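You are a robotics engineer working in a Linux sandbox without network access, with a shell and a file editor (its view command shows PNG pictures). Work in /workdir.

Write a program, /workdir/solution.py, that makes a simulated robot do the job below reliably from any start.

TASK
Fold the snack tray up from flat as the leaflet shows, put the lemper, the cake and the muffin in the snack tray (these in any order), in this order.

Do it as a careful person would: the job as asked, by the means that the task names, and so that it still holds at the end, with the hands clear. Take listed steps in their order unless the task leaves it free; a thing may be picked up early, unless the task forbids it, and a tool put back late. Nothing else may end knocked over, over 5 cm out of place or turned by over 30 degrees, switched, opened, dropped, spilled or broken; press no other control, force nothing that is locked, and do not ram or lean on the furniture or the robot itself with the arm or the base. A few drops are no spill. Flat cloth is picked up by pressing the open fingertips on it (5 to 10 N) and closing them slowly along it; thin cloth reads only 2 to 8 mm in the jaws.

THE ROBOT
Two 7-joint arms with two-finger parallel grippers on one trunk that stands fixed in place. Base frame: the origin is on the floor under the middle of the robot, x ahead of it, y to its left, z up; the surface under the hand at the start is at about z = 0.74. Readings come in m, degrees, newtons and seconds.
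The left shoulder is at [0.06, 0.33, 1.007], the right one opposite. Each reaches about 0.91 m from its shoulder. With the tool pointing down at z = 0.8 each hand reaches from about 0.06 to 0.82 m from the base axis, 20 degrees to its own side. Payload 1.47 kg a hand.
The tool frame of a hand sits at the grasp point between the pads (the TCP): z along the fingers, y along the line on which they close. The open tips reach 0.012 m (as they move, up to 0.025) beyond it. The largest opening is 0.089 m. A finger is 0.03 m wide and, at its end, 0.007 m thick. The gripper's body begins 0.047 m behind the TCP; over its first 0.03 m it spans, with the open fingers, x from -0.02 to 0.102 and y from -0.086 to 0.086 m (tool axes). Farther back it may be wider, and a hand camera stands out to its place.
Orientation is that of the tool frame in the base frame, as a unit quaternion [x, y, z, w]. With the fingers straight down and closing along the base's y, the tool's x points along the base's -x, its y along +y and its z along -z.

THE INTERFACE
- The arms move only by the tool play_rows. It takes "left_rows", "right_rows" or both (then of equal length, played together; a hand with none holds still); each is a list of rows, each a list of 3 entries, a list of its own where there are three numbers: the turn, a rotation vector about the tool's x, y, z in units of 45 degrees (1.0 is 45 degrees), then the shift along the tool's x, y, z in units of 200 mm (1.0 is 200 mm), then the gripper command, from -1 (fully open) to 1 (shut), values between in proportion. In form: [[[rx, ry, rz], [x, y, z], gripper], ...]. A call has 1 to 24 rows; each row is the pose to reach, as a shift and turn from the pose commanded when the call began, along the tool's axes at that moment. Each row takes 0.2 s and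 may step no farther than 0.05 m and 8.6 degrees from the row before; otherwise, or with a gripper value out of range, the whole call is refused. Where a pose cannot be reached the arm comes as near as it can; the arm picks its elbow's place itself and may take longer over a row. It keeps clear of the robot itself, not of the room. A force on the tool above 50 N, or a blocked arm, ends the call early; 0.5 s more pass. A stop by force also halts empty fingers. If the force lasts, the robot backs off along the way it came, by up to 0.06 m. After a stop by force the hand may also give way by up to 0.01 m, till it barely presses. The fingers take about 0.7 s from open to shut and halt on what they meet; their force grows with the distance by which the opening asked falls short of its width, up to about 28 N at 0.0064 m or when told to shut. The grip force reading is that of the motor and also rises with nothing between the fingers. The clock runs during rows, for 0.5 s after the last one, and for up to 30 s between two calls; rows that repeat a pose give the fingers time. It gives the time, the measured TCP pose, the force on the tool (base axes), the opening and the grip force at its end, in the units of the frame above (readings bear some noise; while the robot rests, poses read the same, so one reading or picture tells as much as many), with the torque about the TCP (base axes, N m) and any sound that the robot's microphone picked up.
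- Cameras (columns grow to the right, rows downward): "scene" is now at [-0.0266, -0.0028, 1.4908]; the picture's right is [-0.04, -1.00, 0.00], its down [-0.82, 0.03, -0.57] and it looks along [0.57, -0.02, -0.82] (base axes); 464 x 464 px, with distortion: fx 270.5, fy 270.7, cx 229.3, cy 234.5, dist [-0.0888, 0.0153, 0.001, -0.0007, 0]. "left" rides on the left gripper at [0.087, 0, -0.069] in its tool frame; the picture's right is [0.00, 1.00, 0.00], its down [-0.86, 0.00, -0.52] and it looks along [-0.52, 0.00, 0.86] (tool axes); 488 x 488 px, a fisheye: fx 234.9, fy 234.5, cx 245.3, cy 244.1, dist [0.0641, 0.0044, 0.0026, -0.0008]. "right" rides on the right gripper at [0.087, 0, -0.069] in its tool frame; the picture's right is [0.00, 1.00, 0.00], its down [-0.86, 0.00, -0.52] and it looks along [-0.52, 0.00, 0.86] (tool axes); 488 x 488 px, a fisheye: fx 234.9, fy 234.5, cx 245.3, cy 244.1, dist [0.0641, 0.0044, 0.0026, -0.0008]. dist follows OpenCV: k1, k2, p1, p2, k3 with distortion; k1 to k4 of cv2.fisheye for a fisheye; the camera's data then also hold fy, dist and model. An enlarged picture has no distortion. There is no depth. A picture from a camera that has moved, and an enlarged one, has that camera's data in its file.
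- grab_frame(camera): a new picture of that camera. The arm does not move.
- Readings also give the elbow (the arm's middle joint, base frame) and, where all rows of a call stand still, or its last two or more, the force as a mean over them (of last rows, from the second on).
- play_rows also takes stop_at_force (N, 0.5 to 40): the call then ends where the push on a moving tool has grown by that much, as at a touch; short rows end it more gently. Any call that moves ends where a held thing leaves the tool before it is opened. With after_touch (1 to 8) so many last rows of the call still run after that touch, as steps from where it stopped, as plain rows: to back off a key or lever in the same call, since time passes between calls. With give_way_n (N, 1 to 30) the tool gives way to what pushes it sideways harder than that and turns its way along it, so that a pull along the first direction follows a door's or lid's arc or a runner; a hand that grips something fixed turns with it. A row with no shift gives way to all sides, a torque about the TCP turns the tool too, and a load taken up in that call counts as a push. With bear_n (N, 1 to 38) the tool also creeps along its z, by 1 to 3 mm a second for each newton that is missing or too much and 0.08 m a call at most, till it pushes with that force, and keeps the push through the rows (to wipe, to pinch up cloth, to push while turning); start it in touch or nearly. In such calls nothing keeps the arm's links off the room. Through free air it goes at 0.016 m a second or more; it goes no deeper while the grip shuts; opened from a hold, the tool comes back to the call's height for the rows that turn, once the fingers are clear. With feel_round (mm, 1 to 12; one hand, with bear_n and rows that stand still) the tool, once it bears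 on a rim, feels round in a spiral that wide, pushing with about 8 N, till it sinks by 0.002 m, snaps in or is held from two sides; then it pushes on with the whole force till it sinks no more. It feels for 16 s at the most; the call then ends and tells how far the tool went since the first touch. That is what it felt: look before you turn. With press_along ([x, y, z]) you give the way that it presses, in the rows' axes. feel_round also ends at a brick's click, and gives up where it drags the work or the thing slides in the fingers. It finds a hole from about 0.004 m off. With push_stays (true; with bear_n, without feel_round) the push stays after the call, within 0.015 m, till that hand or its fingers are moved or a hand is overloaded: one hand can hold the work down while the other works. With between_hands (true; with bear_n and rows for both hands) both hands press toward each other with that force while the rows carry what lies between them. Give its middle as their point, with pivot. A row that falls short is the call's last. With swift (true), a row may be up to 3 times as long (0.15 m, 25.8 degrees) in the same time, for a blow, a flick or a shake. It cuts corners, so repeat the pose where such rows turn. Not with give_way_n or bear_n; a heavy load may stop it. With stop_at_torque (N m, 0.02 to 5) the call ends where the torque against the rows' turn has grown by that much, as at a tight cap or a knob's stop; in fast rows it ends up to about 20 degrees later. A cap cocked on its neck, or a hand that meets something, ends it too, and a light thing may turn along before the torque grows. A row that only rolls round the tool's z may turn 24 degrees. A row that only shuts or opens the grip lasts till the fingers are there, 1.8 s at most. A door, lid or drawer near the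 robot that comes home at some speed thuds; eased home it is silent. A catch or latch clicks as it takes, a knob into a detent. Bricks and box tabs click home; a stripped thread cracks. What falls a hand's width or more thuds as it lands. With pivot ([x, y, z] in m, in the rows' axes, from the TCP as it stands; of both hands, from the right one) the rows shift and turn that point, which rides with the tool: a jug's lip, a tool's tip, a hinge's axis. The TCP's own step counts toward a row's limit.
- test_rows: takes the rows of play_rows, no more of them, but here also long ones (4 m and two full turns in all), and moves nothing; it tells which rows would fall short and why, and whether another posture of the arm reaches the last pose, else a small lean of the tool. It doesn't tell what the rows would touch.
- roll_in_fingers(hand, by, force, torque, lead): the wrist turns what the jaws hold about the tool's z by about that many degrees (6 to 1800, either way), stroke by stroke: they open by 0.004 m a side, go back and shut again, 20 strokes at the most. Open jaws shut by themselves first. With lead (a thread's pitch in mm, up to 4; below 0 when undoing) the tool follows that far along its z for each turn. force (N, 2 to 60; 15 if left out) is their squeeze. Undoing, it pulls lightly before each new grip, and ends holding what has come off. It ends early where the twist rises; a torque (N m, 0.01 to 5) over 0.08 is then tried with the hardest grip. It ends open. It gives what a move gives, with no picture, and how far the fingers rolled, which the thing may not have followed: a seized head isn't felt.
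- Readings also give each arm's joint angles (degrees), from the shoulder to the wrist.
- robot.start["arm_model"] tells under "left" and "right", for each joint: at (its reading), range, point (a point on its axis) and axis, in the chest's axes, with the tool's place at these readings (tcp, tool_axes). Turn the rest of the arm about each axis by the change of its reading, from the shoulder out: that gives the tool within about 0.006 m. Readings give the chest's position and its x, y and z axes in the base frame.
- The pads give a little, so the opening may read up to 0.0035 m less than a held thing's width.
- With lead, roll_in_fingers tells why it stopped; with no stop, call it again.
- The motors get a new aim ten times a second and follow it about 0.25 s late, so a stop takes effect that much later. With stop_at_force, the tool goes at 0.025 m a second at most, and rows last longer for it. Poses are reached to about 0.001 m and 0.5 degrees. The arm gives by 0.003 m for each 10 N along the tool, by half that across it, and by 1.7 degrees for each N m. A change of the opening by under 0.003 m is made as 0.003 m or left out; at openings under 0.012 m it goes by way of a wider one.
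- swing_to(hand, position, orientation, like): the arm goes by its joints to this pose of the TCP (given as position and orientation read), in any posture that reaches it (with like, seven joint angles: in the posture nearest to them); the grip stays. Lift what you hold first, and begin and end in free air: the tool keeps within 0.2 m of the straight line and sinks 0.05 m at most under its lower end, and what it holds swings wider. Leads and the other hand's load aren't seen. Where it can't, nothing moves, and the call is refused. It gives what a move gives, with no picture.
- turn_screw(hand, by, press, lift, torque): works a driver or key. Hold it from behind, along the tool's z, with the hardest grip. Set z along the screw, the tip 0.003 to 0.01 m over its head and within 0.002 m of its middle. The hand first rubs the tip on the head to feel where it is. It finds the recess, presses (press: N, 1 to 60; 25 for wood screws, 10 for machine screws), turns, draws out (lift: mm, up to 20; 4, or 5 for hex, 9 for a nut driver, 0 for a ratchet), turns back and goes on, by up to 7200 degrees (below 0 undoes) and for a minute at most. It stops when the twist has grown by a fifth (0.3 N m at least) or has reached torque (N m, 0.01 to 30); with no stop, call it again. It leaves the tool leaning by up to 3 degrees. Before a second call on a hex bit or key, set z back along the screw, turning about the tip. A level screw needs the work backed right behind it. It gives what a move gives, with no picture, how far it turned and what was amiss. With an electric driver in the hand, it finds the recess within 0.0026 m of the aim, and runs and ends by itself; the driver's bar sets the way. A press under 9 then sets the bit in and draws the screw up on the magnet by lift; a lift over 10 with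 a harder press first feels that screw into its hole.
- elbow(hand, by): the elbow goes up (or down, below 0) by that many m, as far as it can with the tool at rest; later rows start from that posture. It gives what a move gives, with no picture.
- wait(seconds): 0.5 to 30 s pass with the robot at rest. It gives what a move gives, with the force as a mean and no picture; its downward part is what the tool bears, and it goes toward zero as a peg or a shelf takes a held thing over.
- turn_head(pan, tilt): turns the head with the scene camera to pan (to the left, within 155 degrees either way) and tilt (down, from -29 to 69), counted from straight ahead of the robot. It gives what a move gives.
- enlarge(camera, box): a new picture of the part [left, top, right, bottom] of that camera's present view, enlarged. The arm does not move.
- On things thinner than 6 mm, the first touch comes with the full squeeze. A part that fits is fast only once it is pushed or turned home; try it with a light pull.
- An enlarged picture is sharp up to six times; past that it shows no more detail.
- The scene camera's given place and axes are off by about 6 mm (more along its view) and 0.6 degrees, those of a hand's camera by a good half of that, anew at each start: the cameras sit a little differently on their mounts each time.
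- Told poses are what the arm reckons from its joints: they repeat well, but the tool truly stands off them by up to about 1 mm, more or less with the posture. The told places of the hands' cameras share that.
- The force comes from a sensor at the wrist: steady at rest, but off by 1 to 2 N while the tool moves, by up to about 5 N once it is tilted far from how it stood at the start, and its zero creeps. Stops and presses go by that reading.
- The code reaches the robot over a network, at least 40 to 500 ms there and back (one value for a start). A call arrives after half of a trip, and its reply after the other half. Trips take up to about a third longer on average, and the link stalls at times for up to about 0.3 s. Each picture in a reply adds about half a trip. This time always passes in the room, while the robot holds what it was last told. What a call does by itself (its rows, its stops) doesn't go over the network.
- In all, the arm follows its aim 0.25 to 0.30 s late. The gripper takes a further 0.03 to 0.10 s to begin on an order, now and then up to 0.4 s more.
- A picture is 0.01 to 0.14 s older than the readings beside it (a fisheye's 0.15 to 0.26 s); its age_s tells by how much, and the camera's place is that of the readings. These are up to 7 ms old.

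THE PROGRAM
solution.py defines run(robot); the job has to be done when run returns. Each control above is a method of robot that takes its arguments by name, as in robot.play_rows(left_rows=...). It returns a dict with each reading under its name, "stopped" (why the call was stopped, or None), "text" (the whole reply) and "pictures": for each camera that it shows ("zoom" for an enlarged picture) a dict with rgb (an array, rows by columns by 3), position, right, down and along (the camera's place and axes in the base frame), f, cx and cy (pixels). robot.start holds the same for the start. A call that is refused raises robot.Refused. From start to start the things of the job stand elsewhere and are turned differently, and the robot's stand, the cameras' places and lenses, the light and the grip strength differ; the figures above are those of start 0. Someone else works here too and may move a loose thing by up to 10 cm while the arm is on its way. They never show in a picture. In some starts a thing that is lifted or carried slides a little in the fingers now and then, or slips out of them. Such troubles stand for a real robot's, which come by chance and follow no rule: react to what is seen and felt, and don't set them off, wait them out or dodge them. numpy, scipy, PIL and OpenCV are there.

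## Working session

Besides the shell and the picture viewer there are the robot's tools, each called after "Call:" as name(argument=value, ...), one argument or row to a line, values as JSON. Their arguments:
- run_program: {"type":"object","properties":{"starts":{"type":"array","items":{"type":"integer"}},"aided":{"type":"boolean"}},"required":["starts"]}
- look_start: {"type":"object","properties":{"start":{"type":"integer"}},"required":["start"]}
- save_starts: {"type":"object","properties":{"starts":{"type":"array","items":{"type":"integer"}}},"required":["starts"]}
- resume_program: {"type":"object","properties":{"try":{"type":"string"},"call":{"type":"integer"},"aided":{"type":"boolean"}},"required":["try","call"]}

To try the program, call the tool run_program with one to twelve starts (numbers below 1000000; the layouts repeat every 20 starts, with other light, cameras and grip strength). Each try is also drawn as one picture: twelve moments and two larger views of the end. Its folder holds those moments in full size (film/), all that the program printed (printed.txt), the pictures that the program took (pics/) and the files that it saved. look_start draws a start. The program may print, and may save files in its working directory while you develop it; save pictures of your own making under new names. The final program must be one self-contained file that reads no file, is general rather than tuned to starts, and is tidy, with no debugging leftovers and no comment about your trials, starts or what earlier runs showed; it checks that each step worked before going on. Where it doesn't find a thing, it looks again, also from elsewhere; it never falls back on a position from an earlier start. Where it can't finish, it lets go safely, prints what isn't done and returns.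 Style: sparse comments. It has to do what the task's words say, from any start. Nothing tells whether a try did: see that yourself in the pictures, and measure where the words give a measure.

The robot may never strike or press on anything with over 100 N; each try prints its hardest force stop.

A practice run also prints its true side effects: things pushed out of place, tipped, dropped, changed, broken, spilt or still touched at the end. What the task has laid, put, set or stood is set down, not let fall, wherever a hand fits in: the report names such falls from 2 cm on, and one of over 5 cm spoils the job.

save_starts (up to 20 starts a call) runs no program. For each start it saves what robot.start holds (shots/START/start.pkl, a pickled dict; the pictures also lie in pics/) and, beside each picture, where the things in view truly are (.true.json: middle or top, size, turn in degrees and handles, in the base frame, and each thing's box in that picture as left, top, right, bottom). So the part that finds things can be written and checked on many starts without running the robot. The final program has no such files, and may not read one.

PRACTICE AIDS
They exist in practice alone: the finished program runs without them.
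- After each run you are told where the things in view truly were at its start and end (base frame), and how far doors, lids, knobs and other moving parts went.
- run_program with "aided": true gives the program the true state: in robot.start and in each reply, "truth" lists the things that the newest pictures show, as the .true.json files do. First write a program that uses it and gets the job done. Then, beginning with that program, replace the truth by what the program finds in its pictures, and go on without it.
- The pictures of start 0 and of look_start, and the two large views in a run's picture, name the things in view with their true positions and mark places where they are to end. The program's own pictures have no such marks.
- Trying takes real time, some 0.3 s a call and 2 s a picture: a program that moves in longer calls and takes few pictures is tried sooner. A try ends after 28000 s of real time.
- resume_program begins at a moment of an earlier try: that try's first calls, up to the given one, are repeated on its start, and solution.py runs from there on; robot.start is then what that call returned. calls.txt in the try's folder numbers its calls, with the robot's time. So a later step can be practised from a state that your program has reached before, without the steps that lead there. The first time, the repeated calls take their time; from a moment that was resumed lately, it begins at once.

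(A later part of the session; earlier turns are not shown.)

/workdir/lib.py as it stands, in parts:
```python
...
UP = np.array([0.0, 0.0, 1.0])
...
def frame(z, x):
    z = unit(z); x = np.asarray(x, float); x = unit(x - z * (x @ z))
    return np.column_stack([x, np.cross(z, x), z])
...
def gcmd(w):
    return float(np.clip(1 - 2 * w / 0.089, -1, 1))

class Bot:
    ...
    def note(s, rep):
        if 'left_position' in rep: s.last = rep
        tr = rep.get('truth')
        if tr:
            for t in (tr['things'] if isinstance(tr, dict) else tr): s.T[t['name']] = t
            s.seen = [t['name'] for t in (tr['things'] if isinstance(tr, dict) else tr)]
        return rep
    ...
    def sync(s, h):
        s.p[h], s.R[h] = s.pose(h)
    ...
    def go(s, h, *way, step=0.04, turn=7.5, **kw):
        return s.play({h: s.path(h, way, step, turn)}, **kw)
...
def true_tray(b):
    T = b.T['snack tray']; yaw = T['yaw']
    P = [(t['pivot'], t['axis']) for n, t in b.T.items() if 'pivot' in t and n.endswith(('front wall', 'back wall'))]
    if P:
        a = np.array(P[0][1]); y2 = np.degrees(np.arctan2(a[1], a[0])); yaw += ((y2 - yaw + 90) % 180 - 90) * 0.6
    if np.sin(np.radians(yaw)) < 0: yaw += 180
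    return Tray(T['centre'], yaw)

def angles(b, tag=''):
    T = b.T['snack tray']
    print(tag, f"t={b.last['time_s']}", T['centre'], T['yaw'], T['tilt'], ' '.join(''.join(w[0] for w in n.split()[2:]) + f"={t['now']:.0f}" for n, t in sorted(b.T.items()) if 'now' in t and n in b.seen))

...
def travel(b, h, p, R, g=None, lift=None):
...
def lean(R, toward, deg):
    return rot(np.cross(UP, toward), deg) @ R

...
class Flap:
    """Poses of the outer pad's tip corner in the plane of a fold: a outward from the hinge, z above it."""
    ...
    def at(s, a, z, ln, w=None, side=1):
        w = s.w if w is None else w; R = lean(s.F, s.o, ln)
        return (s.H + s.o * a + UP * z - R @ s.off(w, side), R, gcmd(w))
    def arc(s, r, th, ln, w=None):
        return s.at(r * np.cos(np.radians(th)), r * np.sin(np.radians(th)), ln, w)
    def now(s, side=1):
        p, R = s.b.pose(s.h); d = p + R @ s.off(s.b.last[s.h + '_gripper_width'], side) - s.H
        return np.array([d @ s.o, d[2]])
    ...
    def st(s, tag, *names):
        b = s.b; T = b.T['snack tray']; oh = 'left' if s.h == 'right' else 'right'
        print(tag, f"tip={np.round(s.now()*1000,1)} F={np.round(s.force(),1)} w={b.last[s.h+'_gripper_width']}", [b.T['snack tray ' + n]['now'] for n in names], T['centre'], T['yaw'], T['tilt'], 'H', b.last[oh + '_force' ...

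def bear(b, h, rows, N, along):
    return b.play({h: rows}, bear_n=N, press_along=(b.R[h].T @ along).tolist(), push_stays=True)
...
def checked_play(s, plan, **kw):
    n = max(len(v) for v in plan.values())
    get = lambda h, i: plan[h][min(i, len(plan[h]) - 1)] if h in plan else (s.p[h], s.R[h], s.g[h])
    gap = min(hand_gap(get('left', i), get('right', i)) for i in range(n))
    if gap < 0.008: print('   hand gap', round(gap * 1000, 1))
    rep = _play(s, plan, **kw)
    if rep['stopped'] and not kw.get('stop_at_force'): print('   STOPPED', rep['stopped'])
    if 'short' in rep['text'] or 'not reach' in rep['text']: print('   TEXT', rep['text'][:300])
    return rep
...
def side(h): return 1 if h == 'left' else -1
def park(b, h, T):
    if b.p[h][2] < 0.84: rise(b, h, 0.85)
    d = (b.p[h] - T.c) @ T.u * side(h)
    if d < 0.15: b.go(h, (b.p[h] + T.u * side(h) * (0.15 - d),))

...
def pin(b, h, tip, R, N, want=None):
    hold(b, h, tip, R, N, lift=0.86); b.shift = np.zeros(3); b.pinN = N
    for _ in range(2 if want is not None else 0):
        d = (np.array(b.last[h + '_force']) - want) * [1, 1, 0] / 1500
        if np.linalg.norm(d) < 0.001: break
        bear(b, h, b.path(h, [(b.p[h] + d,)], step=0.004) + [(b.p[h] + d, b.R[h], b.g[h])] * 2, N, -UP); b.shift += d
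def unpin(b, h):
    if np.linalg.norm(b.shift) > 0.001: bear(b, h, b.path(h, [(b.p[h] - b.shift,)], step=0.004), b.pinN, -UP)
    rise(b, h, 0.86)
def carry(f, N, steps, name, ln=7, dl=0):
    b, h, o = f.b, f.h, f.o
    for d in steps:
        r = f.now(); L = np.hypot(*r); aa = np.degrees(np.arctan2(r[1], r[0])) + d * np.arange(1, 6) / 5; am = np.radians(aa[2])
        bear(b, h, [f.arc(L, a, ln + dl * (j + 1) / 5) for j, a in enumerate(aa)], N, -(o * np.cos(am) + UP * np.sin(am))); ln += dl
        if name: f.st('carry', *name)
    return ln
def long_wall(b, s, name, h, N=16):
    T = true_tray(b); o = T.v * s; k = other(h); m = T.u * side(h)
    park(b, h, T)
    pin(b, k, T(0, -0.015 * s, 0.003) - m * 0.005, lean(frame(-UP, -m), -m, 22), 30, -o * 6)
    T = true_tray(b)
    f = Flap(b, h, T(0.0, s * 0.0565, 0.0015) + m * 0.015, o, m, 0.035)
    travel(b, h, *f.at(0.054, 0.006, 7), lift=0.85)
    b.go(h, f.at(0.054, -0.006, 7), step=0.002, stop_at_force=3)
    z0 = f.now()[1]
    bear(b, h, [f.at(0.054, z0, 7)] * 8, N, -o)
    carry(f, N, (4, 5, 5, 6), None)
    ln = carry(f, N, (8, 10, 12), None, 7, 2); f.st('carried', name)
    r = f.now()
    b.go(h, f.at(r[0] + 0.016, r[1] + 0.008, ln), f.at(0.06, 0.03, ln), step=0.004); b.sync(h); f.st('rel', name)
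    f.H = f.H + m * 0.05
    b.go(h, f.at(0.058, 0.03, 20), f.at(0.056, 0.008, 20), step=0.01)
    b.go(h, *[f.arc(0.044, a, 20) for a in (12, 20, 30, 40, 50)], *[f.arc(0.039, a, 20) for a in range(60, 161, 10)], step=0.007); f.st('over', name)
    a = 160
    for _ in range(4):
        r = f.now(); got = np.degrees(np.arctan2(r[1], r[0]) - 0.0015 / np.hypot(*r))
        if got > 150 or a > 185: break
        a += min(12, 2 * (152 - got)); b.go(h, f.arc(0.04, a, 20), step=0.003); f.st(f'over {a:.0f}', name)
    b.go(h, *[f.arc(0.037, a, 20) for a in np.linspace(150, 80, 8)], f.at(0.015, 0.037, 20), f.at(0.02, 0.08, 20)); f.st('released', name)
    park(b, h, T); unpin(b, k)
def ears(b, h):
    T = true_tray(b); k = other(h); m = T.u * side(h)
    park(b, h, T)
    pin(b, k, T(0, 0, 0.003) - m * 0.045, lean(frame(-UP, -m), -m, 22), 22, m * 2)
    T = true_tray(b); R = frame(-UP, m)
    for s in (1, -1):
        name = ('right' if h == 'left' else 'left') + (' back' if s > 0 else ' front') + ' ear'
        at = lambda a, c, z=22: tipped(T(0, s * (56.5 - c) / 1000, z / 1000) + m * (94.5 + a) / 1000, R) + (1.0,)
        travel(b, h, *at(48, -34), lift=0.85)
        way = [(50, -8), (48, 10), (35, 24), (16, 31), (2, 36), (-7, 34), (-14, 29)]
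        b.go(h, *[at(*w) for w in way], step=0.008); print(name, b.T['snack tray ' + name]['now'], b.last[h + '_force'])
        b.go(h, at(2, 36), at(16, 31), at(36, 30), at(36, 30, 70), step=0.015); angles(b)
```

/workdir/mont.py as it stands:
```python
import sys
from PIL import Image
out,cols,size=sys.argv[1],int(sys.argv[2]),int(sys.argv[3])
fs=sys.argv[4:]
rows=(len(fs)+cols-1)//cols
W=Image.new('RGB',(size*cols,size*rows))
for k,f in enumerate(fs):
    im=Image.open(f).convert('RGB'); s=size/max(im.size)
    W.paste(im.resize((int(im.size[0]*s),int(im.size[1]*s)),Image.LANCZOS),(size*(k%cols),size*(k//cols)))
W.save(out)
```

View /workdir/runs/019_start18/film.png

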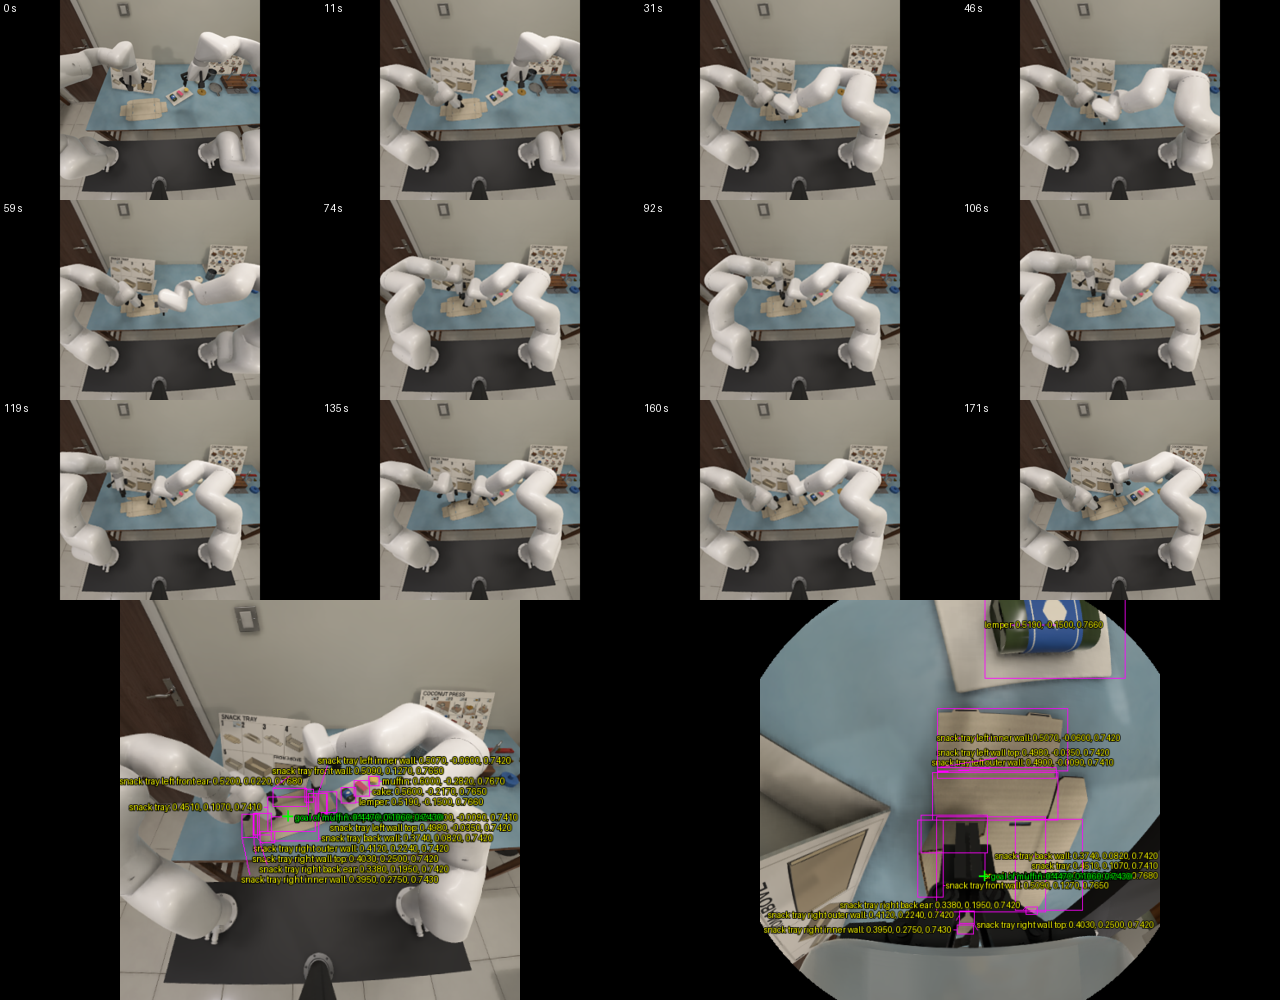

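```bash
cd /workdir && cat > e.py <<'E'
def run(robot):
    b = Bot(robot); T = true_tray(b); h='right'; s=1; o=T.v; m=-T.u; name='back wall'; N=16
    b.g['right']=gcmd(0.035)
    f = Flap(b, h, T(0.0, s * 0.0565, 0.0015) + m * 0.015, o, m, 0.035); f.st('start',name)
    def more(): print('  ', b.last['time_s'], b.last['left_position'], b.last['left_joint angles'], b.last['left_moment'], b.last.get('left_still pressing with'))
    more()
    for d in (4,5,-5,-3,4,5,-5,-3,4,5,-5,-3,4,5):
        carry(f,N,(d,),(name,)); more()
        if b.last['stopped']: print(b.last['text']); break
E
cat lib.py e.py > solution.py
```

```text
(no output)
```

Call:
resume_program(
  try="019_start18",
  call=11,
  aided=true,
)

```text
start 18: the program ran to its end; ended at 33 s after 1 calls; force stops 1, the hardest at 50 N; side effects: st box is still touched; picture: runs/020_start18/film.png
truly, at the start (base frame, m): snack tray middle [0.427, 0.116, 0.741], turned 94.0 degrees; lemper middle [0.517, -0.145, 0.766], turned -60.0 degrees; snack tray inside top [0.423, 0.115, 0.743], turned 94.0 degrees; cake middle [0.558, -0.211, 0.765], turned -145.0 degrees; muffin middle [0.599, -0.276, 0.767], turned -148.0 degrees; snack tray front wall middle [0.507, 0.121, 0.741], turned to -0.0 degrees (shut 90.0, open 0.0); snack tray back wall middle [0.347, 0.11, 0.741], turned to -0.0 degrees (shut 90.0, open 0.0); snack tray right outer wall middle [0.418, 0.238, 0.741], turned to 0.0 degrees (shut 90.0, open 0.0); snack tray right front ear middle [0.498, 0.24, 0.741], turned to 0.0 degrees (shut 90.0, open 0.0); snack tray right wall top middle [0.416, 0.265, 0.741], turned to -0.0 degrees (shut 90.0, open 0.0); snack tray right back ear middle [0.339, 0.229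, 0.741], turned to -0.0 degrees (shut 90.0, open 0.0); snack tray left outer wall middle [0.436, -0.007, 0.741], turned to 0.0 degrees (shut 90.0, open 0.0); snack tray left front ear middle [0.514, 0.002, 0.741], turned to -0.0 degrees (shut 90.0, open 0.0); snack tray right inner wall middle [0.414, 0.292, 0.741], turned to -0.0 degrees (shut 90.0, open 0.0); snack tray left back ear middle [0.356, -0.009, 0.741], turned to 0.0 degrees (shut 90.0, open 0.0); snack tray left wall top middle [0.438, -0.034, 0.741], turned to -0.0 degrees (shut 90.0, open 0.0)
truly, at the end (base frame, m): snack tray middle [0.433, 0.117, 0.741], turned 95.0 degrees; lemper middle [0.517, -0.145, 0.766], turned -60.0 degrees; snack tray inside top [0.429, 0.116, 0.743], turned 95.0 degrees; cake middle [0.558, -0.211, 0.765], turned -145.0 degrees; muffin middle [0.599, -0.276, 0.767], turned -148.0 degrees; snack tray back wall middle [0.352, 0.11, 0.742], turned to 0.3 degrees (shut 90.0, open 0.0); snack tray front wall middle [0.513, 0.124, 0.742], turned to 0.0 degrees (shut 90.0, open 0.0); snack tray left back ear middle [0.364, -0.009, 0.742], turned to 0.0 degrees (shut 90.0, open 0.0); snack tray right outer wall middle [0.422, 0.239, 0.742], turned to 0.1 degrees (shut 90.0, open 0.0); snack tray right front ear middle [0.501, 0.242, 0.742], turned to 0.0 degrees (shut 90.0, open 0.0); snack tray right back ear middle [0.344, 0.229, 0.742], turned to 0.0 degrees (shut 90.0, open 0.0); snack tray right wall top middle [0.42, 0.266, 0.742], turned to -0.0 degrees (shut 90.0, open 0.0); snack tray left outer wall middle [0.443, -0.005, 0.742], turned to 0.1 degrees (shut 90.0, open 0.0); snack tray left front ear middle [0.522, 0.004, 0.742], turned to 0.1 degrees (shut 90.0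, open 0.0); snack tray left wall top middle [0.445, -0.033, 0.742], turned to 0.0 degrees (shut 90.0, open 0.0); snack tray right inner wall middle [0.418, 0.293, 0.742], turned to -0.0 degrees (shut 90.0, open 0.0)
truly, parts that move: snack tray front wall turns from 90 (shut) to 0 (open) degrees: -0 at the start, -0 to -0 on the way, 0 at the end; snack tray back wall turns from 90 (shut) to 0 (open) degrees: -0 at the start, -0 to 0.3 on the way, 0.3 at the end; snack tray right outer wall turns from 90 (shut) to 0 (open) degrees: 0 at the start, 0 to 0.1 on the way, 0.1 at the end; snack tray right front ear turns from 90 (shut) to 0 (open) degrees: 0 at the start, 0 to 0 on the way, 0 at the end; snack tray right wall top turns from 90 (shut) to 0 (open) degrees: -0 at the start, -0 to -0 on the way, -0 at the end; snack tray right back ear turns from 90 (shut) to 0 (open) degrees: -0 at the start, -0 to -0 on the way, 0 at the end; snack tray left outer wall turns from 90 (shut) to 0 (open) degrees: 0 at the start, 0 to 0.1 on the way, 0.1 at the end; snack tray left front ear turns from 90 (shut) to 0 (open) degrees: -0 at the start, -0 to 0.1 on the way, 0.1 at the end
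start tip=[46.6 -0.3] F=[15.6  5.8] w=0.0385 [-0.0] [0.427, 0.116, 0.741] 94.0 0 H [4.7, -0.4, 29.8] 
   31.2 [0.441, 0.1316, 0.7709] [23.0, 11.8, 1.9, 142.6, 56.0, 22.1, 66.3] [0.15, -0.16, 0.01] 30
   STOPPED stopped in row 5 (left hand): the force on the tool passed its limit at 50 N (the readings are from after the stop); the commanded pose is now the measured one
carry tip=[42.1 -0.3] F=[-0.2  1.1] w=0.0353 [0.3] [0.433, 0.117, 0.741] 95.0 0 H [0.1, 0.3, 0.0] stopped in row 5 (left hand): the force on the tool passed its limit at 50 N (the readings are from after the stop); the commanded pose is now the measured one
   33.2 [0.4416, 0.1326, 0.7721] [23.1, 11.5, 1.7, 142.7, 55.3, 22.1, 67.0] [-0.05, 0.0, 0.03] None
time_s: 33.2
left_position: [0.4416, 0.1326, 0.7721]
left_orientation: [0.672, 0.715, -0.117, 0.153]
left_force: [0.1, 0.3, 0.0]
left_moment: [-0.05, 0.0, 0.03]
left_gripper_width: 0.0
left_grip_force: 21.3
left_joint angles: [23.1, 11.5, 1.7, 142.7, 55.3, 22.1, 67.0]
left_elbow: [0.1608, 0.2861, 1.284]
right_position: [0.3442, 0.0946, 0.7673]
right_orientation: [0.73, -0.681, 0.044, -0.043]
right_force: [0.3, -0.9, 1.1]
right_moment: [-0.03, 0.05, 0.02]
right_gripper_width: 0.0353
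right_grip_force: 0.1
right_joint angles: [60.7, 24.1, -3.1, 123.0, -9.5, 29.4, 152.0]
right_elbow: [0.1441, -0.1851, 1.2529]
right joints allow a turn about the tool's z of: [70.0, -360.0]
chest position: [0.0001, -0.0, 1.0073]
chest axes: [[1.0, 0.0, 0.0], [0.0, 1.0, 0.0], [0.0, 0.0, 1.0]]
head pan, tilt: [-2.2, 54.2]
stops so far: 1, the hardest at 50 N
stopped in row 5 (left hand): the force on the tool passed its limit at 50 N (the readings are from after the stop); the commanded pose is now the measured one
```

```bash
cd /workdir && cat > e.py <<'E'
def run(robot):
    b = Bot(robot); T = true_tray(b); h='right'; s=1; o=T.v; m=-T.u; name='back wall'; N=16
    b.g['right']=gcmd(0.035)
    f = Flap(b, h, T(0.0, s * 0.0565, 0.0015) + m * 0.015, o, m, 0.035)
    def more(t): print(t, b.last['time_s'], b.last['left_position'], b.last['left_force'], b.last['left_moment'], b.last['right_force'], b.T['snack tray back wall']['now'], (b.last['stopped'] or '')[:30])
    r = f.now(); L = np.hypot(*r); aa = np.degrees(np.arctan2(r[1], r[0])) + 4 * np.arange(1, 6) / 5; am = np.radians(aa[2])
    bear(b, h, [f.arc(L, a, 7) for a in aa[:4]], N, -(o * np.cos(am) + UP * np.sin(am))); more('4 rows')
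    for i in range(4):
        b.note(robot.wait(seconds=0.5)); more('wait')
    for var,(R,H) in enumerate([(lean(frame(-UP,-m),-m,22),30),(lean(frame(-UP,-m),-m,22),22),(lean(frame(-UP,-o),-m,22),30),(lean(lean(frame(-UP,-m),-m,15),-o,15),30)]):
        b.go(h, f.at(0.06,0.002,7), f.at(0.06,0.02,7), step=0.004); b.sync(h)
        b.shift=-np.array([-0.01,0,0]) if var==0 else b.shift; b.pinN=25; unpin(b,'left')
        T=true_tray(b)
        pin(b,'left',T(0.005,-0.015,0.003),R,H,-o*6); more(f'pin {var}'); print(b.shift, b.last['left_joint angles'])
        T=true_tray(b); f = Flap(b, h, T(0.0, s * 0.0565, 0.0015) + m * 0.015, o, m, 0.035)
        for rep in range(4):
            b.go(h, f.at(0.054,0.006,7), step=0.004)
            b.go(h, f.at(0.054, -0.006, 7), step=0.002, stop_at_force=3)
            bear(b, h, [f.at(0.054, f.now()[1], 7)] * 8, N, -o)
            if not b.last['stopped']: carry(f,N,(4,),None)
            if not b.last['stopped']: carry(f,N,(7,),None)
            more('  try')
            if b.last['stopped']: break
            b.go(h, f.at(0.07,0.003,7), step=0.004); b.sync(h)
E
cat lib.py e.py > solution.py
```

```text
(no output)
```

Call:
resume_program(
  try="019_start18",
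  call=11,
  aided=true,
)

```text
start 18: the program ran to its end; ended at 267 s after 137 calls; force stops 0; side effects: st box is still touched; picture: runs/021_start18/film.png
truly, at the start (base frame, m): snack tray middle [0.427, 0.116, 0.741], turned 94.0 degrees; lemper middle [0.517, -0.145, 0.766], turned -60.0 degrees; snack tray inside top [0.423, 0.115, 0.743], turned 94.0 degrees; cake middle [0.558, -0.211, 0.765], turned -145.0 degrees; muffin middle [0.599, -0.276, 0.767], turned -148.0 degrees; snack tray front wall middle [0.507, 0.121, 0.741], turned to -0.0 degrees (shut 90.0, open 0.0); snack tray back wall middle [0.347, 0.11, 0.741], turned to -0.0 degrees (shut 90.0, open 0.0); snack tray right outer wall middle [0.418, 0.238, 0.741], turned to 0.0 degrees (shut 90.0, open 0.0); snack tray right front ear middle [0.498, 0.24, 0.741], turned to 0.0 degrees (shut 90.0, open 0.0); snack tray right wall top middle [0.416, 0.265, 0.741], turned to -0.0 degrees (shut 90.0, open 0.0); snack tray right back ear middle [0.339, 0.229, 0.741], turned to -0.0 degrees (shut 90.0, open 0.0); snack tray left outer wall middle [0.436, -0.007, 0.741], turned to 0.0 degrees (shut 90.0, open 0.0); snack tray left front ear middle [0.514, 0.002, 0.741], turned to -0.0 degrees (shut 90.0, open 0.0); snack tray right inner wall middle [0.414, 0.292, 0.741], turned to -0.0 degrees (shut 90.0, open 0.0); snack tray left back ear middle [0.356, -0.009, 0.741], turned to 0.0 degrees (shut 90.0, open 0.0); snack tray left wall top middle [0.438, -0.034, 0.741], turned to -0.0 degrees (shut 90.0, open 0.0)
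truly, at the end (base frame, m): snack tray middle [0.432, 0.121, 0.741], turned 98.0 degrees; snack tray inside top [0.428, 0.12, 0.743], turned 98.0 degrees; cake middle [0.558, -0.211, 0.765], turned -145.0 degrees; snack tray back wall middle [0.352, 0.109, 0.742], turned to 0.5 degrees (shut 90.0, open 0.0); snack tray front wall middle [0.512, 0.133, 0.742], turned to 0.1 degrees (shut 90.0, open 0.0); snack tray right outer wall middle [0.414, 0.242, 0.742], turned to 0.1 degrees (shut 90.0, open 0.0); snack tray left back ear middle [0.371, -0.009, 0.742], turned to 0.0 degrees (shut 90.0, open 0.0); snack tray right front ear middle [0.493, 0.251, 0.742], turned to 0.1 degrees (shut 90.0, open 0.0); snack tray right back ear middle [0.336, 0.227, 0.742], turned to 0.0 degrees (shut 90.0, open 0.0); snack tray left outer wall middle [0.45, 0.0, 0.742], turned to 0.3 degrees (shut 90.0, open 0.0); snack tray right wall top middle [0.41, 0.269, 0.742], turned to -0.0 degrees (shut 90.0, open 0.0); snack tray left front ear middle [0.528, 0.014, 0.742], turned to 0.1 degrees (shut 90.0, open 0.0); snack tray left wall top middle [0.454, -0.027, 0.742], turned to -0.0 degrees (shut 90.0, open 0.0); snack tray right inner wall middle [0.406, 0.296, 0.742], turned to -0.0 degrees (shut 90.0, open 0.0); snack tray left inner wall middle [0.458, -0.054, 0.742], turned to -0.0 degrees (shut 90.0, open 0.0); tray leaflet middle [0.723, 0.221, 0.873], turned -103.0 degrees
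truly, parts that move: snack tray front wall turns from 90 (shut) to 0 (open) degrees: -0 at the start, -0 to 0.1 on the way, 0.1 at the end; snack tray back wall turns from 90 (shut) to 0 (open) degrees: -0 at the start, -0 to 7.5 on the way, 0.5 at the end; snack tray right outer wall turns from 90 (shut) to 0 (open) degrees: 0 at the start, 0 to 0.1 on the way, 0.1 at the end; snack tray right front ear turns from 90 (shut) to 0 (open) degrees: 0 at the start, 0 to 0.1 on the way, 0.1 at the end; snack tray right wall top turns from 90 (shut) to 0 (open) degrees: -0 at the start, -0 to -0 on the way, -0 at the end; snack tray right back ear turns from 90 (shut) to 0 (open) degrees: -0 at the start, -0 to -0 on the way, 0 at the end; snack tray left outer wall turns from 90 (shut) to 0 (open) degrees: 0 at the start, 0 to 0.3 on the way, 0.3 at the end; snack tray left front ear turns from 90 (shut) to 0 (open) degrees: -0 at the start, -0 to 0.1 on the way, 0.1 at the end
.0, 9.3, 3.0, 146.0, 57.8, 21.4, 65.8]
   hand gap 1.1
   hand gap 6.5
   hand gap 6.1
  try 59.4 [0.421, 0.1337, 0.7709] [7.1, 0.7, 29.1] [0.14, -0.19, 0.0] [-15.2, -1.3, -1.3] 7.5 
   hand gap 6.3
   hand gap 6.0
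  try 69.4 [0.4214, 0.1336, 0.7709] [8.3, 0.2, 27.6] [0.11, -0.2, 0.01] [-14.6, -1.2, -1.1] 6.7 
   hand gap 7.1
   hand gap 5.1
   hand gap 4.8
  try 79.6 [0.4214, 0.1337, 0.7709] [7.8, 0.3, 28.7] [0.18, -0.21, -0.02] [-15.0, -0.9, -1.3] 6.6 
   hand gap 7.5
   hand gap 4.6
   hand gap 4.6
  try 89.6 [0.4214, 0.1337, 0.7709] [8.0, 0.5, 28.7] [0.17, -0.18, -0.01] [-12.8, 0.8, -1.3] 6.5 
   hand gap 5.9
pin 1 105.5 [0.4264, 0.1323, 0.7711] [5.6, 1.1, 22.6] [0.19, -0.15, -0.03] [0.4, 0.2, -0.3] 0.2 
[-0.0098  0.0009  0.    ] [23.1, 9.9, 2.8, 145.2, 57.7, 21.3, 65.9]
   hand gap 7.2
   hand gap 5.6
  try 114.7 [0.4266, 0.1328, 0.7711] [6.5, 1.9, 21.8] [0.19, -0.15, 0.0] [-14.0, -2.0, -1.2] 5.4 
   hand gap 5.6
   hand gap 2.9
   hand gap 3.0
  try 125.5 [0.4268, 0.1331, 0.771] [6.7, 2.9, 21.8] [0.17, -0.17, -0.01] [-13.6, -3.3, -0.7] 5.3 
   hand gap 3.9
   hand gap 1.0
   hand gap 1.0
  try 136.3 [0.4263, 0.1332, 0.771] [7.6, 2.1, 18.9] [0.17, -0.15, -0.04] [-13.2, -2.0, -1.0] 4.8 
   hand gap 1.5
   hand gap -1.0
   hand gap -2.9
  try 147.2 [0.426, 0.1337, 0.7711] [7.7, 2.1, 19.1] [0.16, -0.16, 0.0] [-12.0, -1.5, -1.2] 4.1 
   hand gap -1.5
pin 2 166.4 [0.4432, 0.1359, 0.7661] [4.7, 0.5, 30.1] [-0.15, 0.14, -0.05] [0.2, 0.6, 0.0] 0.7 
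[-0.0102  0.0012  0.    ] [22.4, 12.9, 1.3, 141.9, 57.3, 23.3, -25.3]
  try 176.0 [0.4432, 0.136, 0.7661] [5.1, 0.4, 29.8] [-0.13, 0.12, 0.02] [-15.5, -1.9, -1.1] 6.4 
  try 186.0 [0.4432, 0.136, 0.7661] [5.1, 0.6, 29.7] [-0.16, 0.11, 0.03] [-16.0, -0.8, -1.1] 6.1 
  try 196.6 [0.4433, 0.136, 0.7661] [5.1, 0.5, 29.7] [-0.13, 0.11, 0.06] [-15.3, -3.5, -0.9] 5.9 
  try 207.2 [0.4433, 0.136, 0.7661] [5.1, 0.5, 29.7] [-0.12, 0.11, 0.04] [-15.0, -2.1, -1.1] 5.5 
pin 3 225.4 [0.4485, 0.1333, 0.7697] [5.2, -0.1, 30.5] [0.31, -0.03, -0.05] [0.2, 0.3, -0.1] 0.3 
[-0.0125  0.0012  0.    ] [22.4, 18.5, -2.7, 129.6, 30.7, 42.3, 90.7]
  try 233.9 [0.4485, 0.1333, 0.7697] [5.9, 0.0, 29.8] [0.28, -0.01, -0.04] [-16.1, -2.5, -1.1] 5.9 
  try 243.9 [0.4492, 0.1341, 0.7696] [6.4, 1.0, 29.9] [0.32, -0.03, -0.05] [-13.3, -1.1, -1.5] 6.3 
  try 254.4 [0.4492, 0.1341, 0.7696] [6.7, 0.9, 29.2] [0.31, -0.04, -0.05] [-15.8, -3.5, -1.3] 4.7 
  try 264.5 [0.4492, 0.1341, 0.7696] [6.8, 1.2, 29.3] [0.28, -0.02, -0.05] [-15.5, -3.6, -0.9] 4.6
```

```bash
cd /workdir && cut -c1-150 runs/021_start18/printed.txt | head -14
```

```text
4 rows 32.6 [0.441, 0.1316, 0.7709] [4.7, -0.2, 29.6] [0.11, -0.16, 0.0] [-16.1, -4.3, 1.4] -0.0 
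wait 33.6 [0.4411, 0.1316, 0.7709] [4.8, -0.4, 29.9] [0.13, -0.15, 0.01] [-16.2, -4.2, 1.3] -0.0 
wait 34.8 [0.4411, 0.1316, 0.7709] [4.9, -0.2, 29.9] [0.13, -0.15, 0.0] [-16.1, -4.2, 1.3] -0.0 
wait 35.8 [0.4411, 0.1316, 0.7709] [4.8, -0.3, 29.9] [0.14, -0.16, 0.01] [-16.0, -4.2, 1.3] -0.0 
wait 36.9 [0.4412, 0.1317, 0.7709] [4.9, -0.3, 29.8] [0.14, -0.16, 0.01] [-16.0, -4.1, 1.3] -0.0 
   hand gap 2.3
   hand gap 3.4
   hand gap -2.9
   hand gap -1.5
   hand gap 0.6
   hand gap 1.7
   hand gap 2.5
   hand gap 2.9
pin 0 50.4 [0.421, 0.1336, 0.7709] [7.5, 0.2, 27.1] [0.12, -0.21, -0.03] [0.1, 0.3, -0.2] 1.1 
```

```bash
cd /workdir && python3 - <<'E'
s=open('lib.py').read()
s=s.replace("    if gap < 0.008: print('   hand gap', round(gap * 1000, 1))\n","    s.mingap = min(getattr(s, 'mingap', 9), gap)\n")
s=s.replace("""    print(tag, f"t={b.last['time_s']}", T['centre']""","""    g = getattr(b, 'mingap', 9); b.mingap = 9
    print(tag, f"t={b.last['time_s']} gap={g*1000:.0f}", T['centre']""")
s=s.replace("lean(frame(-UP, -m), -m, 22), 30, -o * 6)","lean(frame(-UP, -o), -m, 22), 30, -o * 6)")
s=s.replace("at = lambda a, c, z=22:","at = lambda a, c, z=12:").replace("travel(b, h, *at(48, -34), lift=0.85)","travel(b, h, *at(28, -58), lift=0.85)")
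s=s.replace("way = [(50, -8), (48, 10),","way = [(42, -20), (48, -5), (48, 10),").replace("(-7, 34), (-14, 29)]","(-7, 34), (-15, 27)]")
s=s.replace("lean(frame(-UP, -m), -m, 22), 22, m * 2)","lean(frame(-UP, -m), -m, 22), 28, m * 3)")
s+='''
def end_names(h):
    n = 'right' if h == 'left' else 'left'
    return [n + x for x in (' outer wall', ' wall top', ' inner wall', ' back ear', ' front ear')]
def end_lift(b, h):
    T = true_tray(b); m = T.u * side(h); names = end_names(h)
    f = Flap(b, h, T(0, 0, 0.0015) + m * 0.150, m, -T.v, 0.03)
    travel(b, h, *f.at(0.057, 0.006, 8), lift=0.84)
    b.go(h, f.at(0.057, -0.006, 8), step=0.002, stop_at_force=3)
    bear(b, h, [f.at(0.057, f.now()[1], 8)] * 8, 8, -m); f.st('press', *names)
    ln = carry(f, 8, (5, 6, 8, 12, 15, 15), names, 8)
    r = f.now()
    b.go(h, f.at(r[0] + 0.016, r[1] + 0.008, ln), f.at(0.062, 0.03, ln), step=0.005); b.sync(h); f.st('rel', *names)
    f.H = T(0, 0, 0.0015) + m * 0.0985
    b.go(h, f.at(0.110, 0.02, 15), f.at(0.108, 0.005, 15), step=0.01); f.st('hook', *names)
    for a0, a1 in ((8, 30), (30, 60), (60, 90)):
        b.go(h, *[f.arc(0.088, a, 15) for a in np.linspace(a0, a1, 6)], step=0.01); f.st('up', *names)
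    f.H = f.H + UP * 0.048 - m * 0.0025
    for a0, a1 in ((90, 120), (120, 150), (150, 175), (175, 195)):
        b.go(h, *[f.arc(0.038, a, 15) for a in np.linspace(a0, a1, 5)]); f.st('over', *names)
    return f
'''
open('lib.py','w').write(s)
E
cat > e.py <<'E'
def run(robot):
    b = Bot(robot)
    long_wall(b, 1, 'back wall', 'right'); angles(b)
    long_wall(b, -1, 'front wall', 'left'); angles(b)
    ears(b, 'left'); park(b, 'left', true_tray(b)); unpin(b, 'right')
    ears(b, 'right'); robot.grab_frame(camera='right')
    f = end_lift(b, 'right'); robot.grab_frame(camera='right'); angles(b)
E
cat lib.py e.py > solution.py
```

```text
(no output)
```

Call:
run_program(
  starts=[18],
  aided=true,
)

```text
start 18: the program ran to its end; ended at 233 s after 105 calls; force stops 0; side effects: st box is still touched; st box left inner is still touched; picture: runs/022_start18/film.png
truly, at the start (base frame, m): snack tray middle [0.427, 0.116, 0.741], turned 94.0 degrees; lemper middle [0.517, -0.145, 0.766], turned -60.0 degrees; snack tray inside top [0.423, 0.115, 0.743], turned 94.0 degrees; cake middle [0.558, -0.211, 0.765], turned -145.0 degrees; muffin middle [0.599, -0.276, 0.767], turned -148.0 degrees; snack tray front wall middle [0.507, 0.121, 0.741], turned to -0.0 degrees (shut 90.0, open 0.0); snack tray back wall middle [0.347, 0.11, 0.741], turned to -0.0 degrees (shut 90.0, open 0.0); snack tray right outer wall middle [0.418, 0.238, 0.741], turned to 0.0 degrees (shut 90.0, open 0.0); snack tray right front ear middle [0.498, 0.24, 0.741], turned to 0.0 degrees (shut 90.0, open 0.0); snack tray right wall top middle [0.416, 0.265, 0.741], turned to -0.0 degrees (shut 90.0, open 0.0); snack tray right back ear middle [0.339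, 0.229, 0.741], turned to -0.0 degrees (shut 90.0, open 0.0); snack tray left outer wall middle [0.436, -0.007, 0.741], turned to 0.0 degrees (shut 90.0, open 0.0); snack tray left front ear middle [0.514, 0.002, 0.741], turned to -0.0 degrees (shut 90.0, open 0.0); snack tray right inner wall middle [0.414, 0.292, 0.741], turned to -0.0 degrees (shut 90.0, open 0.0); snack tray left back ear middle [0.356, -0.009, 0.741], turned to 0.0 degrees (shut 90.0, open 0.0); snack tray left wall top middle [0.438, -0.034, 0.741], turned to -0.0 degrees (shut 90.0, open 0.0)
truly, at the end (base frame, m): snack tray middle [0.431, 0.119, 0.741], turned 94.0 degrees; lemper middle [0.517, -0.145, 0.766], turned -60.0 degrees; snack tray inside top [0.427, 0.119, 0.743], turned 94.0 degrees; cake middle [0.558, -0.211, 0.765], turned -145.0 degrees; muffin middle [0.599, -0.276, 0.767], turned -148.0 degrees; snack tray left inner wall middle [0.437, 0.04, 0.784], turned to 106.1 degrees (shut 90.0, open 0.0); snack tray left wall top middle [0.439, 0.019, 0.793], turned to 16.9 degrees (shut 90.0, open 0.0); snack tray right front ear middle [0.462, 0.224, 0.769], turned to 73.8 degrees (shut 90.0, open 0.0); snack tray right back ear middle [0.384, 0.218, 0.769], turned to 73.7 degrees (shut 90.0, open 0.0); snack tray left outer wall middle [0.439, 0.02, 0.766], turned to 86.8 degrees (shut 90.0, open 0.0); snack tray left back ear middle [0.401, 0.021, 0.769], turned to 88.6 degrees (shut 90.0, open 0.0); snack tray left front ear middle [0.476, 0.027, 0.769], turned to 88.6 degrees (shut 90.0, open 0.0); snack tray right outer wall middle [0.422, 0.241, 0.742], turned to 0.0 degrees (shut 90.0, open 0.0); snack tray front wall middle [0.493, 0.124, 0.765], turned to 76.6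 degrees (shut 90.0, open 0.0); snack tray back wall middle [0.369, 0.114, 0.765], turned to 76.7 degrees (shut 90.0, open 0.0); snack tray right wall top middle [0.419, 0.268, 0.742], turned to -0.0 degrees (shut 90.0, open 0.0)
truly, parts that move: snack tray front wall turns from 90 (shut) to 0 (open) degrees: -0 at the start, -0 to 154.6 on the way, 76.6 at the end; snack tray back wall turns from 90 (shut) to 0 (open) degrees: -0 at the start, -0 to 159.7 on the way, 76.7 at the end; snack tray right outer wall turns from 90 (shut) to 0 (open) degrees: 0 at the start, 0 to 0 on the way, 0 at the end; snack tray right front ear turns from 90 (shut) to 0 (open) degrees: 0 at the start, -55.6 to 146.3 on the way, 73.8 at the end; snack tray right wall top turns from 90 (shut) to 0 (open) degrees: -0 at the start, -0 to -0 on the way, -0 at the end; snack tray right back ear turns from 90 (shut) to 0 (open) degrees: -0 at the start, -74.1 to 146.9 on the way, 73.7 at the end; snack tray left outer wall turns from 90 (shut) to 0 (open) degrees: 0 at the start, 0 to 86.8 on the way, 86.8 at the end; snack tray left front ear turns from 90 (shut) to 0 (open) degrees: -0 at the start, -55.6 to 143.2 on the way, 88.6 at the end
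0 bw=80 fw=80 lbe=-35 lfe=-31 low=0 lwt=-0 rbe=74 rfe=74 riw=-0 row=0 rwt=-0
left back ear 148.6 [0.4, -0.8, -0.2]
 t=188.2 gap=51 [0.431, 0.118, 0.741] 94.0 0 bw=78 fw=80 lbe=75 lfe=-31 liw=-0 low=0 lwt=-0 rbe=74 rfe=74 row=0 rwt=-0
left front ear 143.2 [-0.6, -0.1, 0.0]
 t=198.3 gap=51 [0.431, 0.118, 0.741] 94.0 0 bw=78 fw=81 lbe=75 lfe=72 liw=-0 low=0 lwt=-0 rbe=74 rfe=74 row=0 rwt=-0
press tip=[48.7 -0.2] F=[7.9 2.5] w=0.0315 [0.0, -0.0, -0.0, 75.4, 72.3] [0.431, 0.118, 0.741] 94.0 0 H [-0.6, -2.2, 28.9] 
carry tip=[48.3  2.5] F=[ 7.2 -0.1] w=0.0311 [0.1, 1.4, 1.3, 75.4, 72.3] [0.431, 0.118, 0.741] 94.0 0 H [-0.8, -1.9, 29.0] 
carry tip=[46.7  7.8] F=[6.9 0. ] w=0.0311 [0.9, 3.7, 3.6, 75.4, 72.3] [0.431, 0.119, 0.741] 94.0 0 H [-1.3, -0.7, 29.1] 
carry tip=[45.5 14. ] F=[8. 1.] w=0.0315 [1.0, 7.3, 7.3, 75.4, 72.3] [0.431, 0.119, 0.741] 94.0 0 H [-1.3, -0.7, 29.2] 
carry tip=[41.3 23.6] F=[8.1 1.6] w=0.0315 [0.7, 13.7, 13.7, 75.4, 72.3] [0.431, 0.119, 0.741] 94.0 0 H [-1.1, -0.5, 29.3] 
carry tip=[33.7 33.6] F=[7.8 3.9] w=0.0315 [-0.0, 16.7, 27.5, 75.4, 72.3] [0.431, 0.119, 0.741] 94.0 0 H [-0.9, -0.6, 29.0] 
carry tip=[22.  42.3] F=[5.4 6.2] w=0.0311 [-0.0, 14.6, 48.3, 75.4, 72.3] [0.431, 0.119, 0.741] 94.0 0 H [0.1, -1.1, 26.5] 
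rel tip=[58.5 26.9] F=[-0.3 -0.3] w=0.0301 [-0.0, 2.5, 19.9, 75.4, 72.3] [0.431, 0.119, 0.741] 94.0 0 H [-0.1, -1.0, 26.8] 
hook tip=[108.3   4.6] F=[-0.2 -0.6] w=0.0301 [-0.0, 2.5, 19.9, 75.4, 72.3] [0.431, 0.119, 0.741] 94.0 0 H [-0.1, -1.4, 26.8] 
up tip=[77.2 44.4] F=[ 0.2 -1.2] w=0.0301 [12.9, 10.2, 32.7, 75.4, 72.3] [0.431, 0.119, 0.741] 94.0 0 H [0.1, -1.2, 26.3] 
up tip=[44.5 76.9] F=[ 1.  -0.4] w=0.0301 [38.6, 11.7, 36.1, 75.4, 73.2] [0.431, 0.119, 0.741] 94.0 0 H [0.2, -1.0, 26.3] 
up tip=[ 0.3 88.4] F=[0.6 0.4] w=0.0301 [66.3, 12.7, 38.7, 82.1, 82.1] [0.431, 0.119, 0.741] 94.0 0 H [-0.1, -1.2, 26.8] 
over tip=[-18.5  33.4] F=[0.2 1.3] w=0.0301 [76.2, 15.9, 47.2, 85.3, 85.3] [0.431, 0.119, 0.741] 94.0 0 H [0.0, -1.2, 26.9] 
over tip=[-32.8  19.7] F=[-0.1  2.1] w=0.0301 [81.9, 17.1, 64.6, 87.1, 87.1] [0.431, 0.119, 0.741] 94.0 0 H [0.1, -0.9, 26.8] 
over tip=[-37.7   4.1] F=[-0.2  1.4] w=0.0301 [85.4, 17.1, 86.2, 88.2, 88.1] [0.431, 0.119, 0.741] 94.0 0 H [0.2, -1.0, 26.4] 
over tip=[-36.   -8.6] F=[-0.4  2.6] w=0.0297 [86.8, 16.9, 106.1, 88.6, 88.6] [0.431, 0.119, 0.741] 94.0 0 H [0.1, -1.1, 26.5] 
 t=232.6 gap=39 [0.431, 0.119, 0.741] 94.0 0 bw=77 fw=77 lbe=89 lfe=89 liw=106 low=87 lwt=17 rbe=74 rfe=74 row=0 rwt=-0
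```

```bash
cd /workdir && d=$(ls -d runs/* | tail -1); cut -c1-150 $d/printed.txt | head -26; grep -n grab $d/calls.txt; ls $d/pics
```

```text
carried tip=[29.8 35.7] F=[13.5  7.9] w=0.0371 [49.1] [0.428, 0.115, 0.741] 94.0 0 H [6.4, 1.2, 30.4] 
rel tip=[50.8 28.1] F=[-0.4 -0.2] w=0.0343 [20.8] [0.428, 0.115, 0.741] 94.0 0 H [5.9, 1.1, 31.0] 
over tip=[-30.9  22.1] F=[13.7 16.4] w=0.0371 [144.9] [0.428, 0.115, 0.741] 94.0 0 H [6.4, 1.2, 30.6] 
over 172 tip=[-35.5  12.7] F=[10.2 12.8] w=0.0367 [159.7] [0.428, 0.115, 0.741] 94.0 0 H [6.5, 1.2, 30.3] 
released tip=[20.7 80.2] F=[-0.3 -0.1] w=0.0353 [82.5] [0.428, 0.115, 0.741] 94.0 0 H [6.0, 1.2, 30.8] 
 t=60.3 gap=5 [0.428, 0.115, 0.741] 94.0 0 bw=82 fw=0 lbe=-35 lfe=0 liw=-0 low=0 lwt=-0 rbe=-35 rfe=0 row=0 rwt=-0
carried tip=[27.6 38.4] F=[13.5  9.6] w=0.0374 [52.8] [0.43, 0.118, 0.741] 94.0 0 H [-7.1, -1.5, 30.9] 
rel tip=[47.  19.5] F=[0.4 0.5] w=0.0347 [23.3] [0.43, 0.118, 0.741] 94.0 0 H [-6.9, -1.3, 30.5] 
over tip=[-25.6  21.8] F=[ 9.9 11.3] w=0.0371 [141.2] [0.43, 0.118, 0.741] 94.0 0 H [-6.9, -1.2, 30.6] 
over 172 tip=[-25.2  14.9] F=[12.7 11.9] w=0.0385 [148.1] [0.43, 0.118, 0.741] 94.0 0 H [-6.9, -1.2, 30.6] 
over 183 tip=[-24.    7.1] F=[15.1 11. ] w=0.0392 [154.6] [0.43, 0.118, 0.741] 94.0 0 H [-7.1, -1.3, 30.7] 
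released tip=[19.3 79.7] F=[0.3 0.3] w=0.0353 [83.6] [0.43, 0.118, 0.741] 94.0 0 H [-6.6, -1.0, 30.0] 
 t=123.5 gap=3 [0.429, 0.117, 0.741] 94.0 0 bw=82 fw=84 lbe=-35 lfe=-31 low=0 lwt=-0 rbe=-35 rfe=-31 riw=-0 row=0 rwt=-0
right back ear 146.9 [0.7, 0.9, 0.4]
 t=151.2 gap=53 [0.431, 0.118, 0.741] 94.0 0 bw=80 fw=84 lbe=-35 lfe=-31 low=0 lwt=-0 rbe=74 rfe=-31 riw=-0 row=0 rwt=-0
right front ear 146.3 [-0.2, 0.8, 0.7]
 t=161.4 gap=53 [0.431, 0.118, 0.741] 94.0 0 bw=80 fw=80 lbe=-35 lfe=-31 low=0 lwt=-0 rbe=74 rfe=74 riw=-0 row=0 rwt=-0
left back ear 148.6 [0.4, -0.8, -0.2]
 t=188.2 gap=51 [0.431, 0.118, 0.741] 94.0 0 bw=78 fw=80 lbe=75 lfe=-31 liw=-0 low=0 lwt=-0 rbe=74 rfe=74 row=0 rwt=-0
left front ear 143.2 [-0.6, -0.1, 0.0]
 t=198.3 gap=51 [0.431, 0.118, 0.741] 94.0 0 bw=78 fw=81 lbe=75 lfe=72 liw=-0 low=0 lwt=-0 rbe=74 rfe=74 row=0 rwt=-0
press tip=[48.7 -0.2] F=[7.9 2.5] w=0.0315 [0.0, -0.0, -0.0, 75.4, 72.3] [0.431, 0.118, 0.741] 94.0 0 H [-0.6, -2.2, 28.9] 
carry tip=[48.3  2.5] F=[ 7.2 -0.1] w=0.0311 [0.1, 1.4, 1.3, 75.4, 72.3] [0.431, 0.118, 0.741] 94.0 0 H [-0.8, -1.9, 29.0] 
carry tip=[46.7  7.8] F=[6.9 0. ] w=0.0311 [0.9, 3.7, 3.6, 75.4, 72.3] [0.431, 0.119, 0.741] 94.0 0 H [-1.3, -0.7, 29.1] 
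carry tip=[45.5 14. ] F=[8. 1.] w=0.0315 [1.0, 7.3, 7.3, 75.4, 72.3] [0.431, 0.119, 0.741] 94.0 0 H [-1.3, -0.7, 29.2] 
carry tip=[41.3 23.6] F=[8.1 1.6] w=0.0315 [0.7, 13.7, 13.7, 75.4, 72.3] [0.431, 0.119, 0.741] 94.0 0 H [-1.1, -0.5, 29.3] 
86:86 198.3 s grab_frame
105:105 232.7 s grab_frame
000_left.json
000_left.png
000_right.json
000_right.png
000_scene.json
000_scene.png
112_right.json
112_right.png
133_right.json
133_right.png
```

```bash
cd /workdir && python3 mont.py v/a.png 2 600 runs/022_start18/pics/112_right.png runs/022_start18/pics/133_right.png
```

```text
(no output)
```

View /workdir/v/a.png

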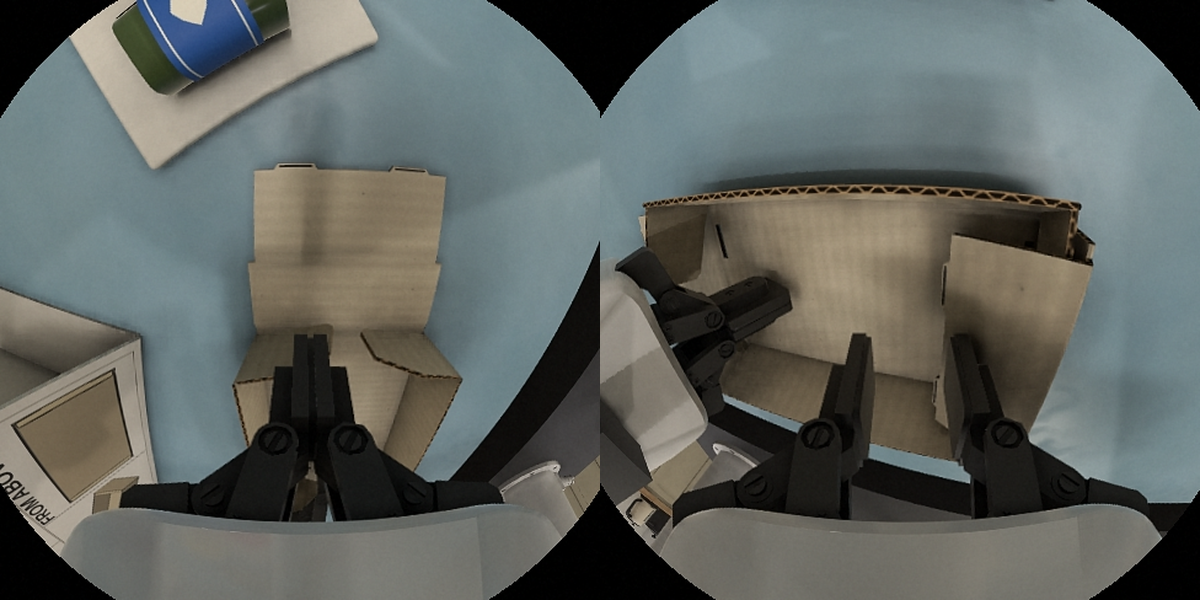

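```bash
cd /workdir && cat > e.py <<'E'
def run(robot):
    b = Bot(robot); h='right'; b.g[h]=gcmd(0.03)
    T = true_tray(b); m = T.u * side(h); names = end_names(h)[:4]+['back wall']
    f = Flap(b, h, T(0, 0, 0.0015) + m * 0.0985, m, -T.v, 0.03)
    b.go(h, *[f.arc(0.086, a, 15) for a in np.linspace(8, 75, 10)], step=0.01); f.st('up', *names)
    for a,z in ((8,72),(-5,66),(-17,62),(-23,53),(-26,42)):
        b.go(h, f.at(a/1000,z/1000,15), step=0.005); f.st('over', *names)
    b.go(h, f.at(-0.02,0.06,15), f.at(0.02,0.075,15), f.at(0.05,0.075,15), f.at(0.05,0.11,15), step=0.01); f.st('rel', *names)
    w=0.04
    at=lambda a,z,ln,w=w: f.at(a/1000,z/1000,ln,w,-1)
    b.go(h, at(60,110,15), at(60,58,15), step=0.02)
    for a,z,ln in ((25,64,15),(0,66,12),(-14,60,8),(-21,50,4),(-25,40,0),(-25,32,0)):
        b.go(h, at(a,z,ln), step=0.005); f.st(f'roll {np.round(f.now(-1)*1000,1)}', *names)
    robot.grab_frame(camera=h)
    for a,z,w in ((-22,27,0.027),(-16,24,0.019),(-10,22,0.012),(-8,22,0.0)):
        b.go(h, at(a,z,0,w),at(a,z,0,w),at(a,z,0,w), step=0.003); f.st(f'pinch {np.round(f.now(-1)*1000,1)}', *names); print([(k,v) for k,v in b.last.items() if 'sound' in k or 'hear' in k])
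    b.go(h, at(-14,22,0,0.022),at(-14,22,0,0.022),at(-14,22,0,0.022)); f.st('open', *names)
    b.go(h, at(-14,80,0,0.022),step=0.01); f.st('out', *names)
    robot.grab_frame(camera=h)
E
cat lib.py e.py > solution.py
```

```text
(no output)
```

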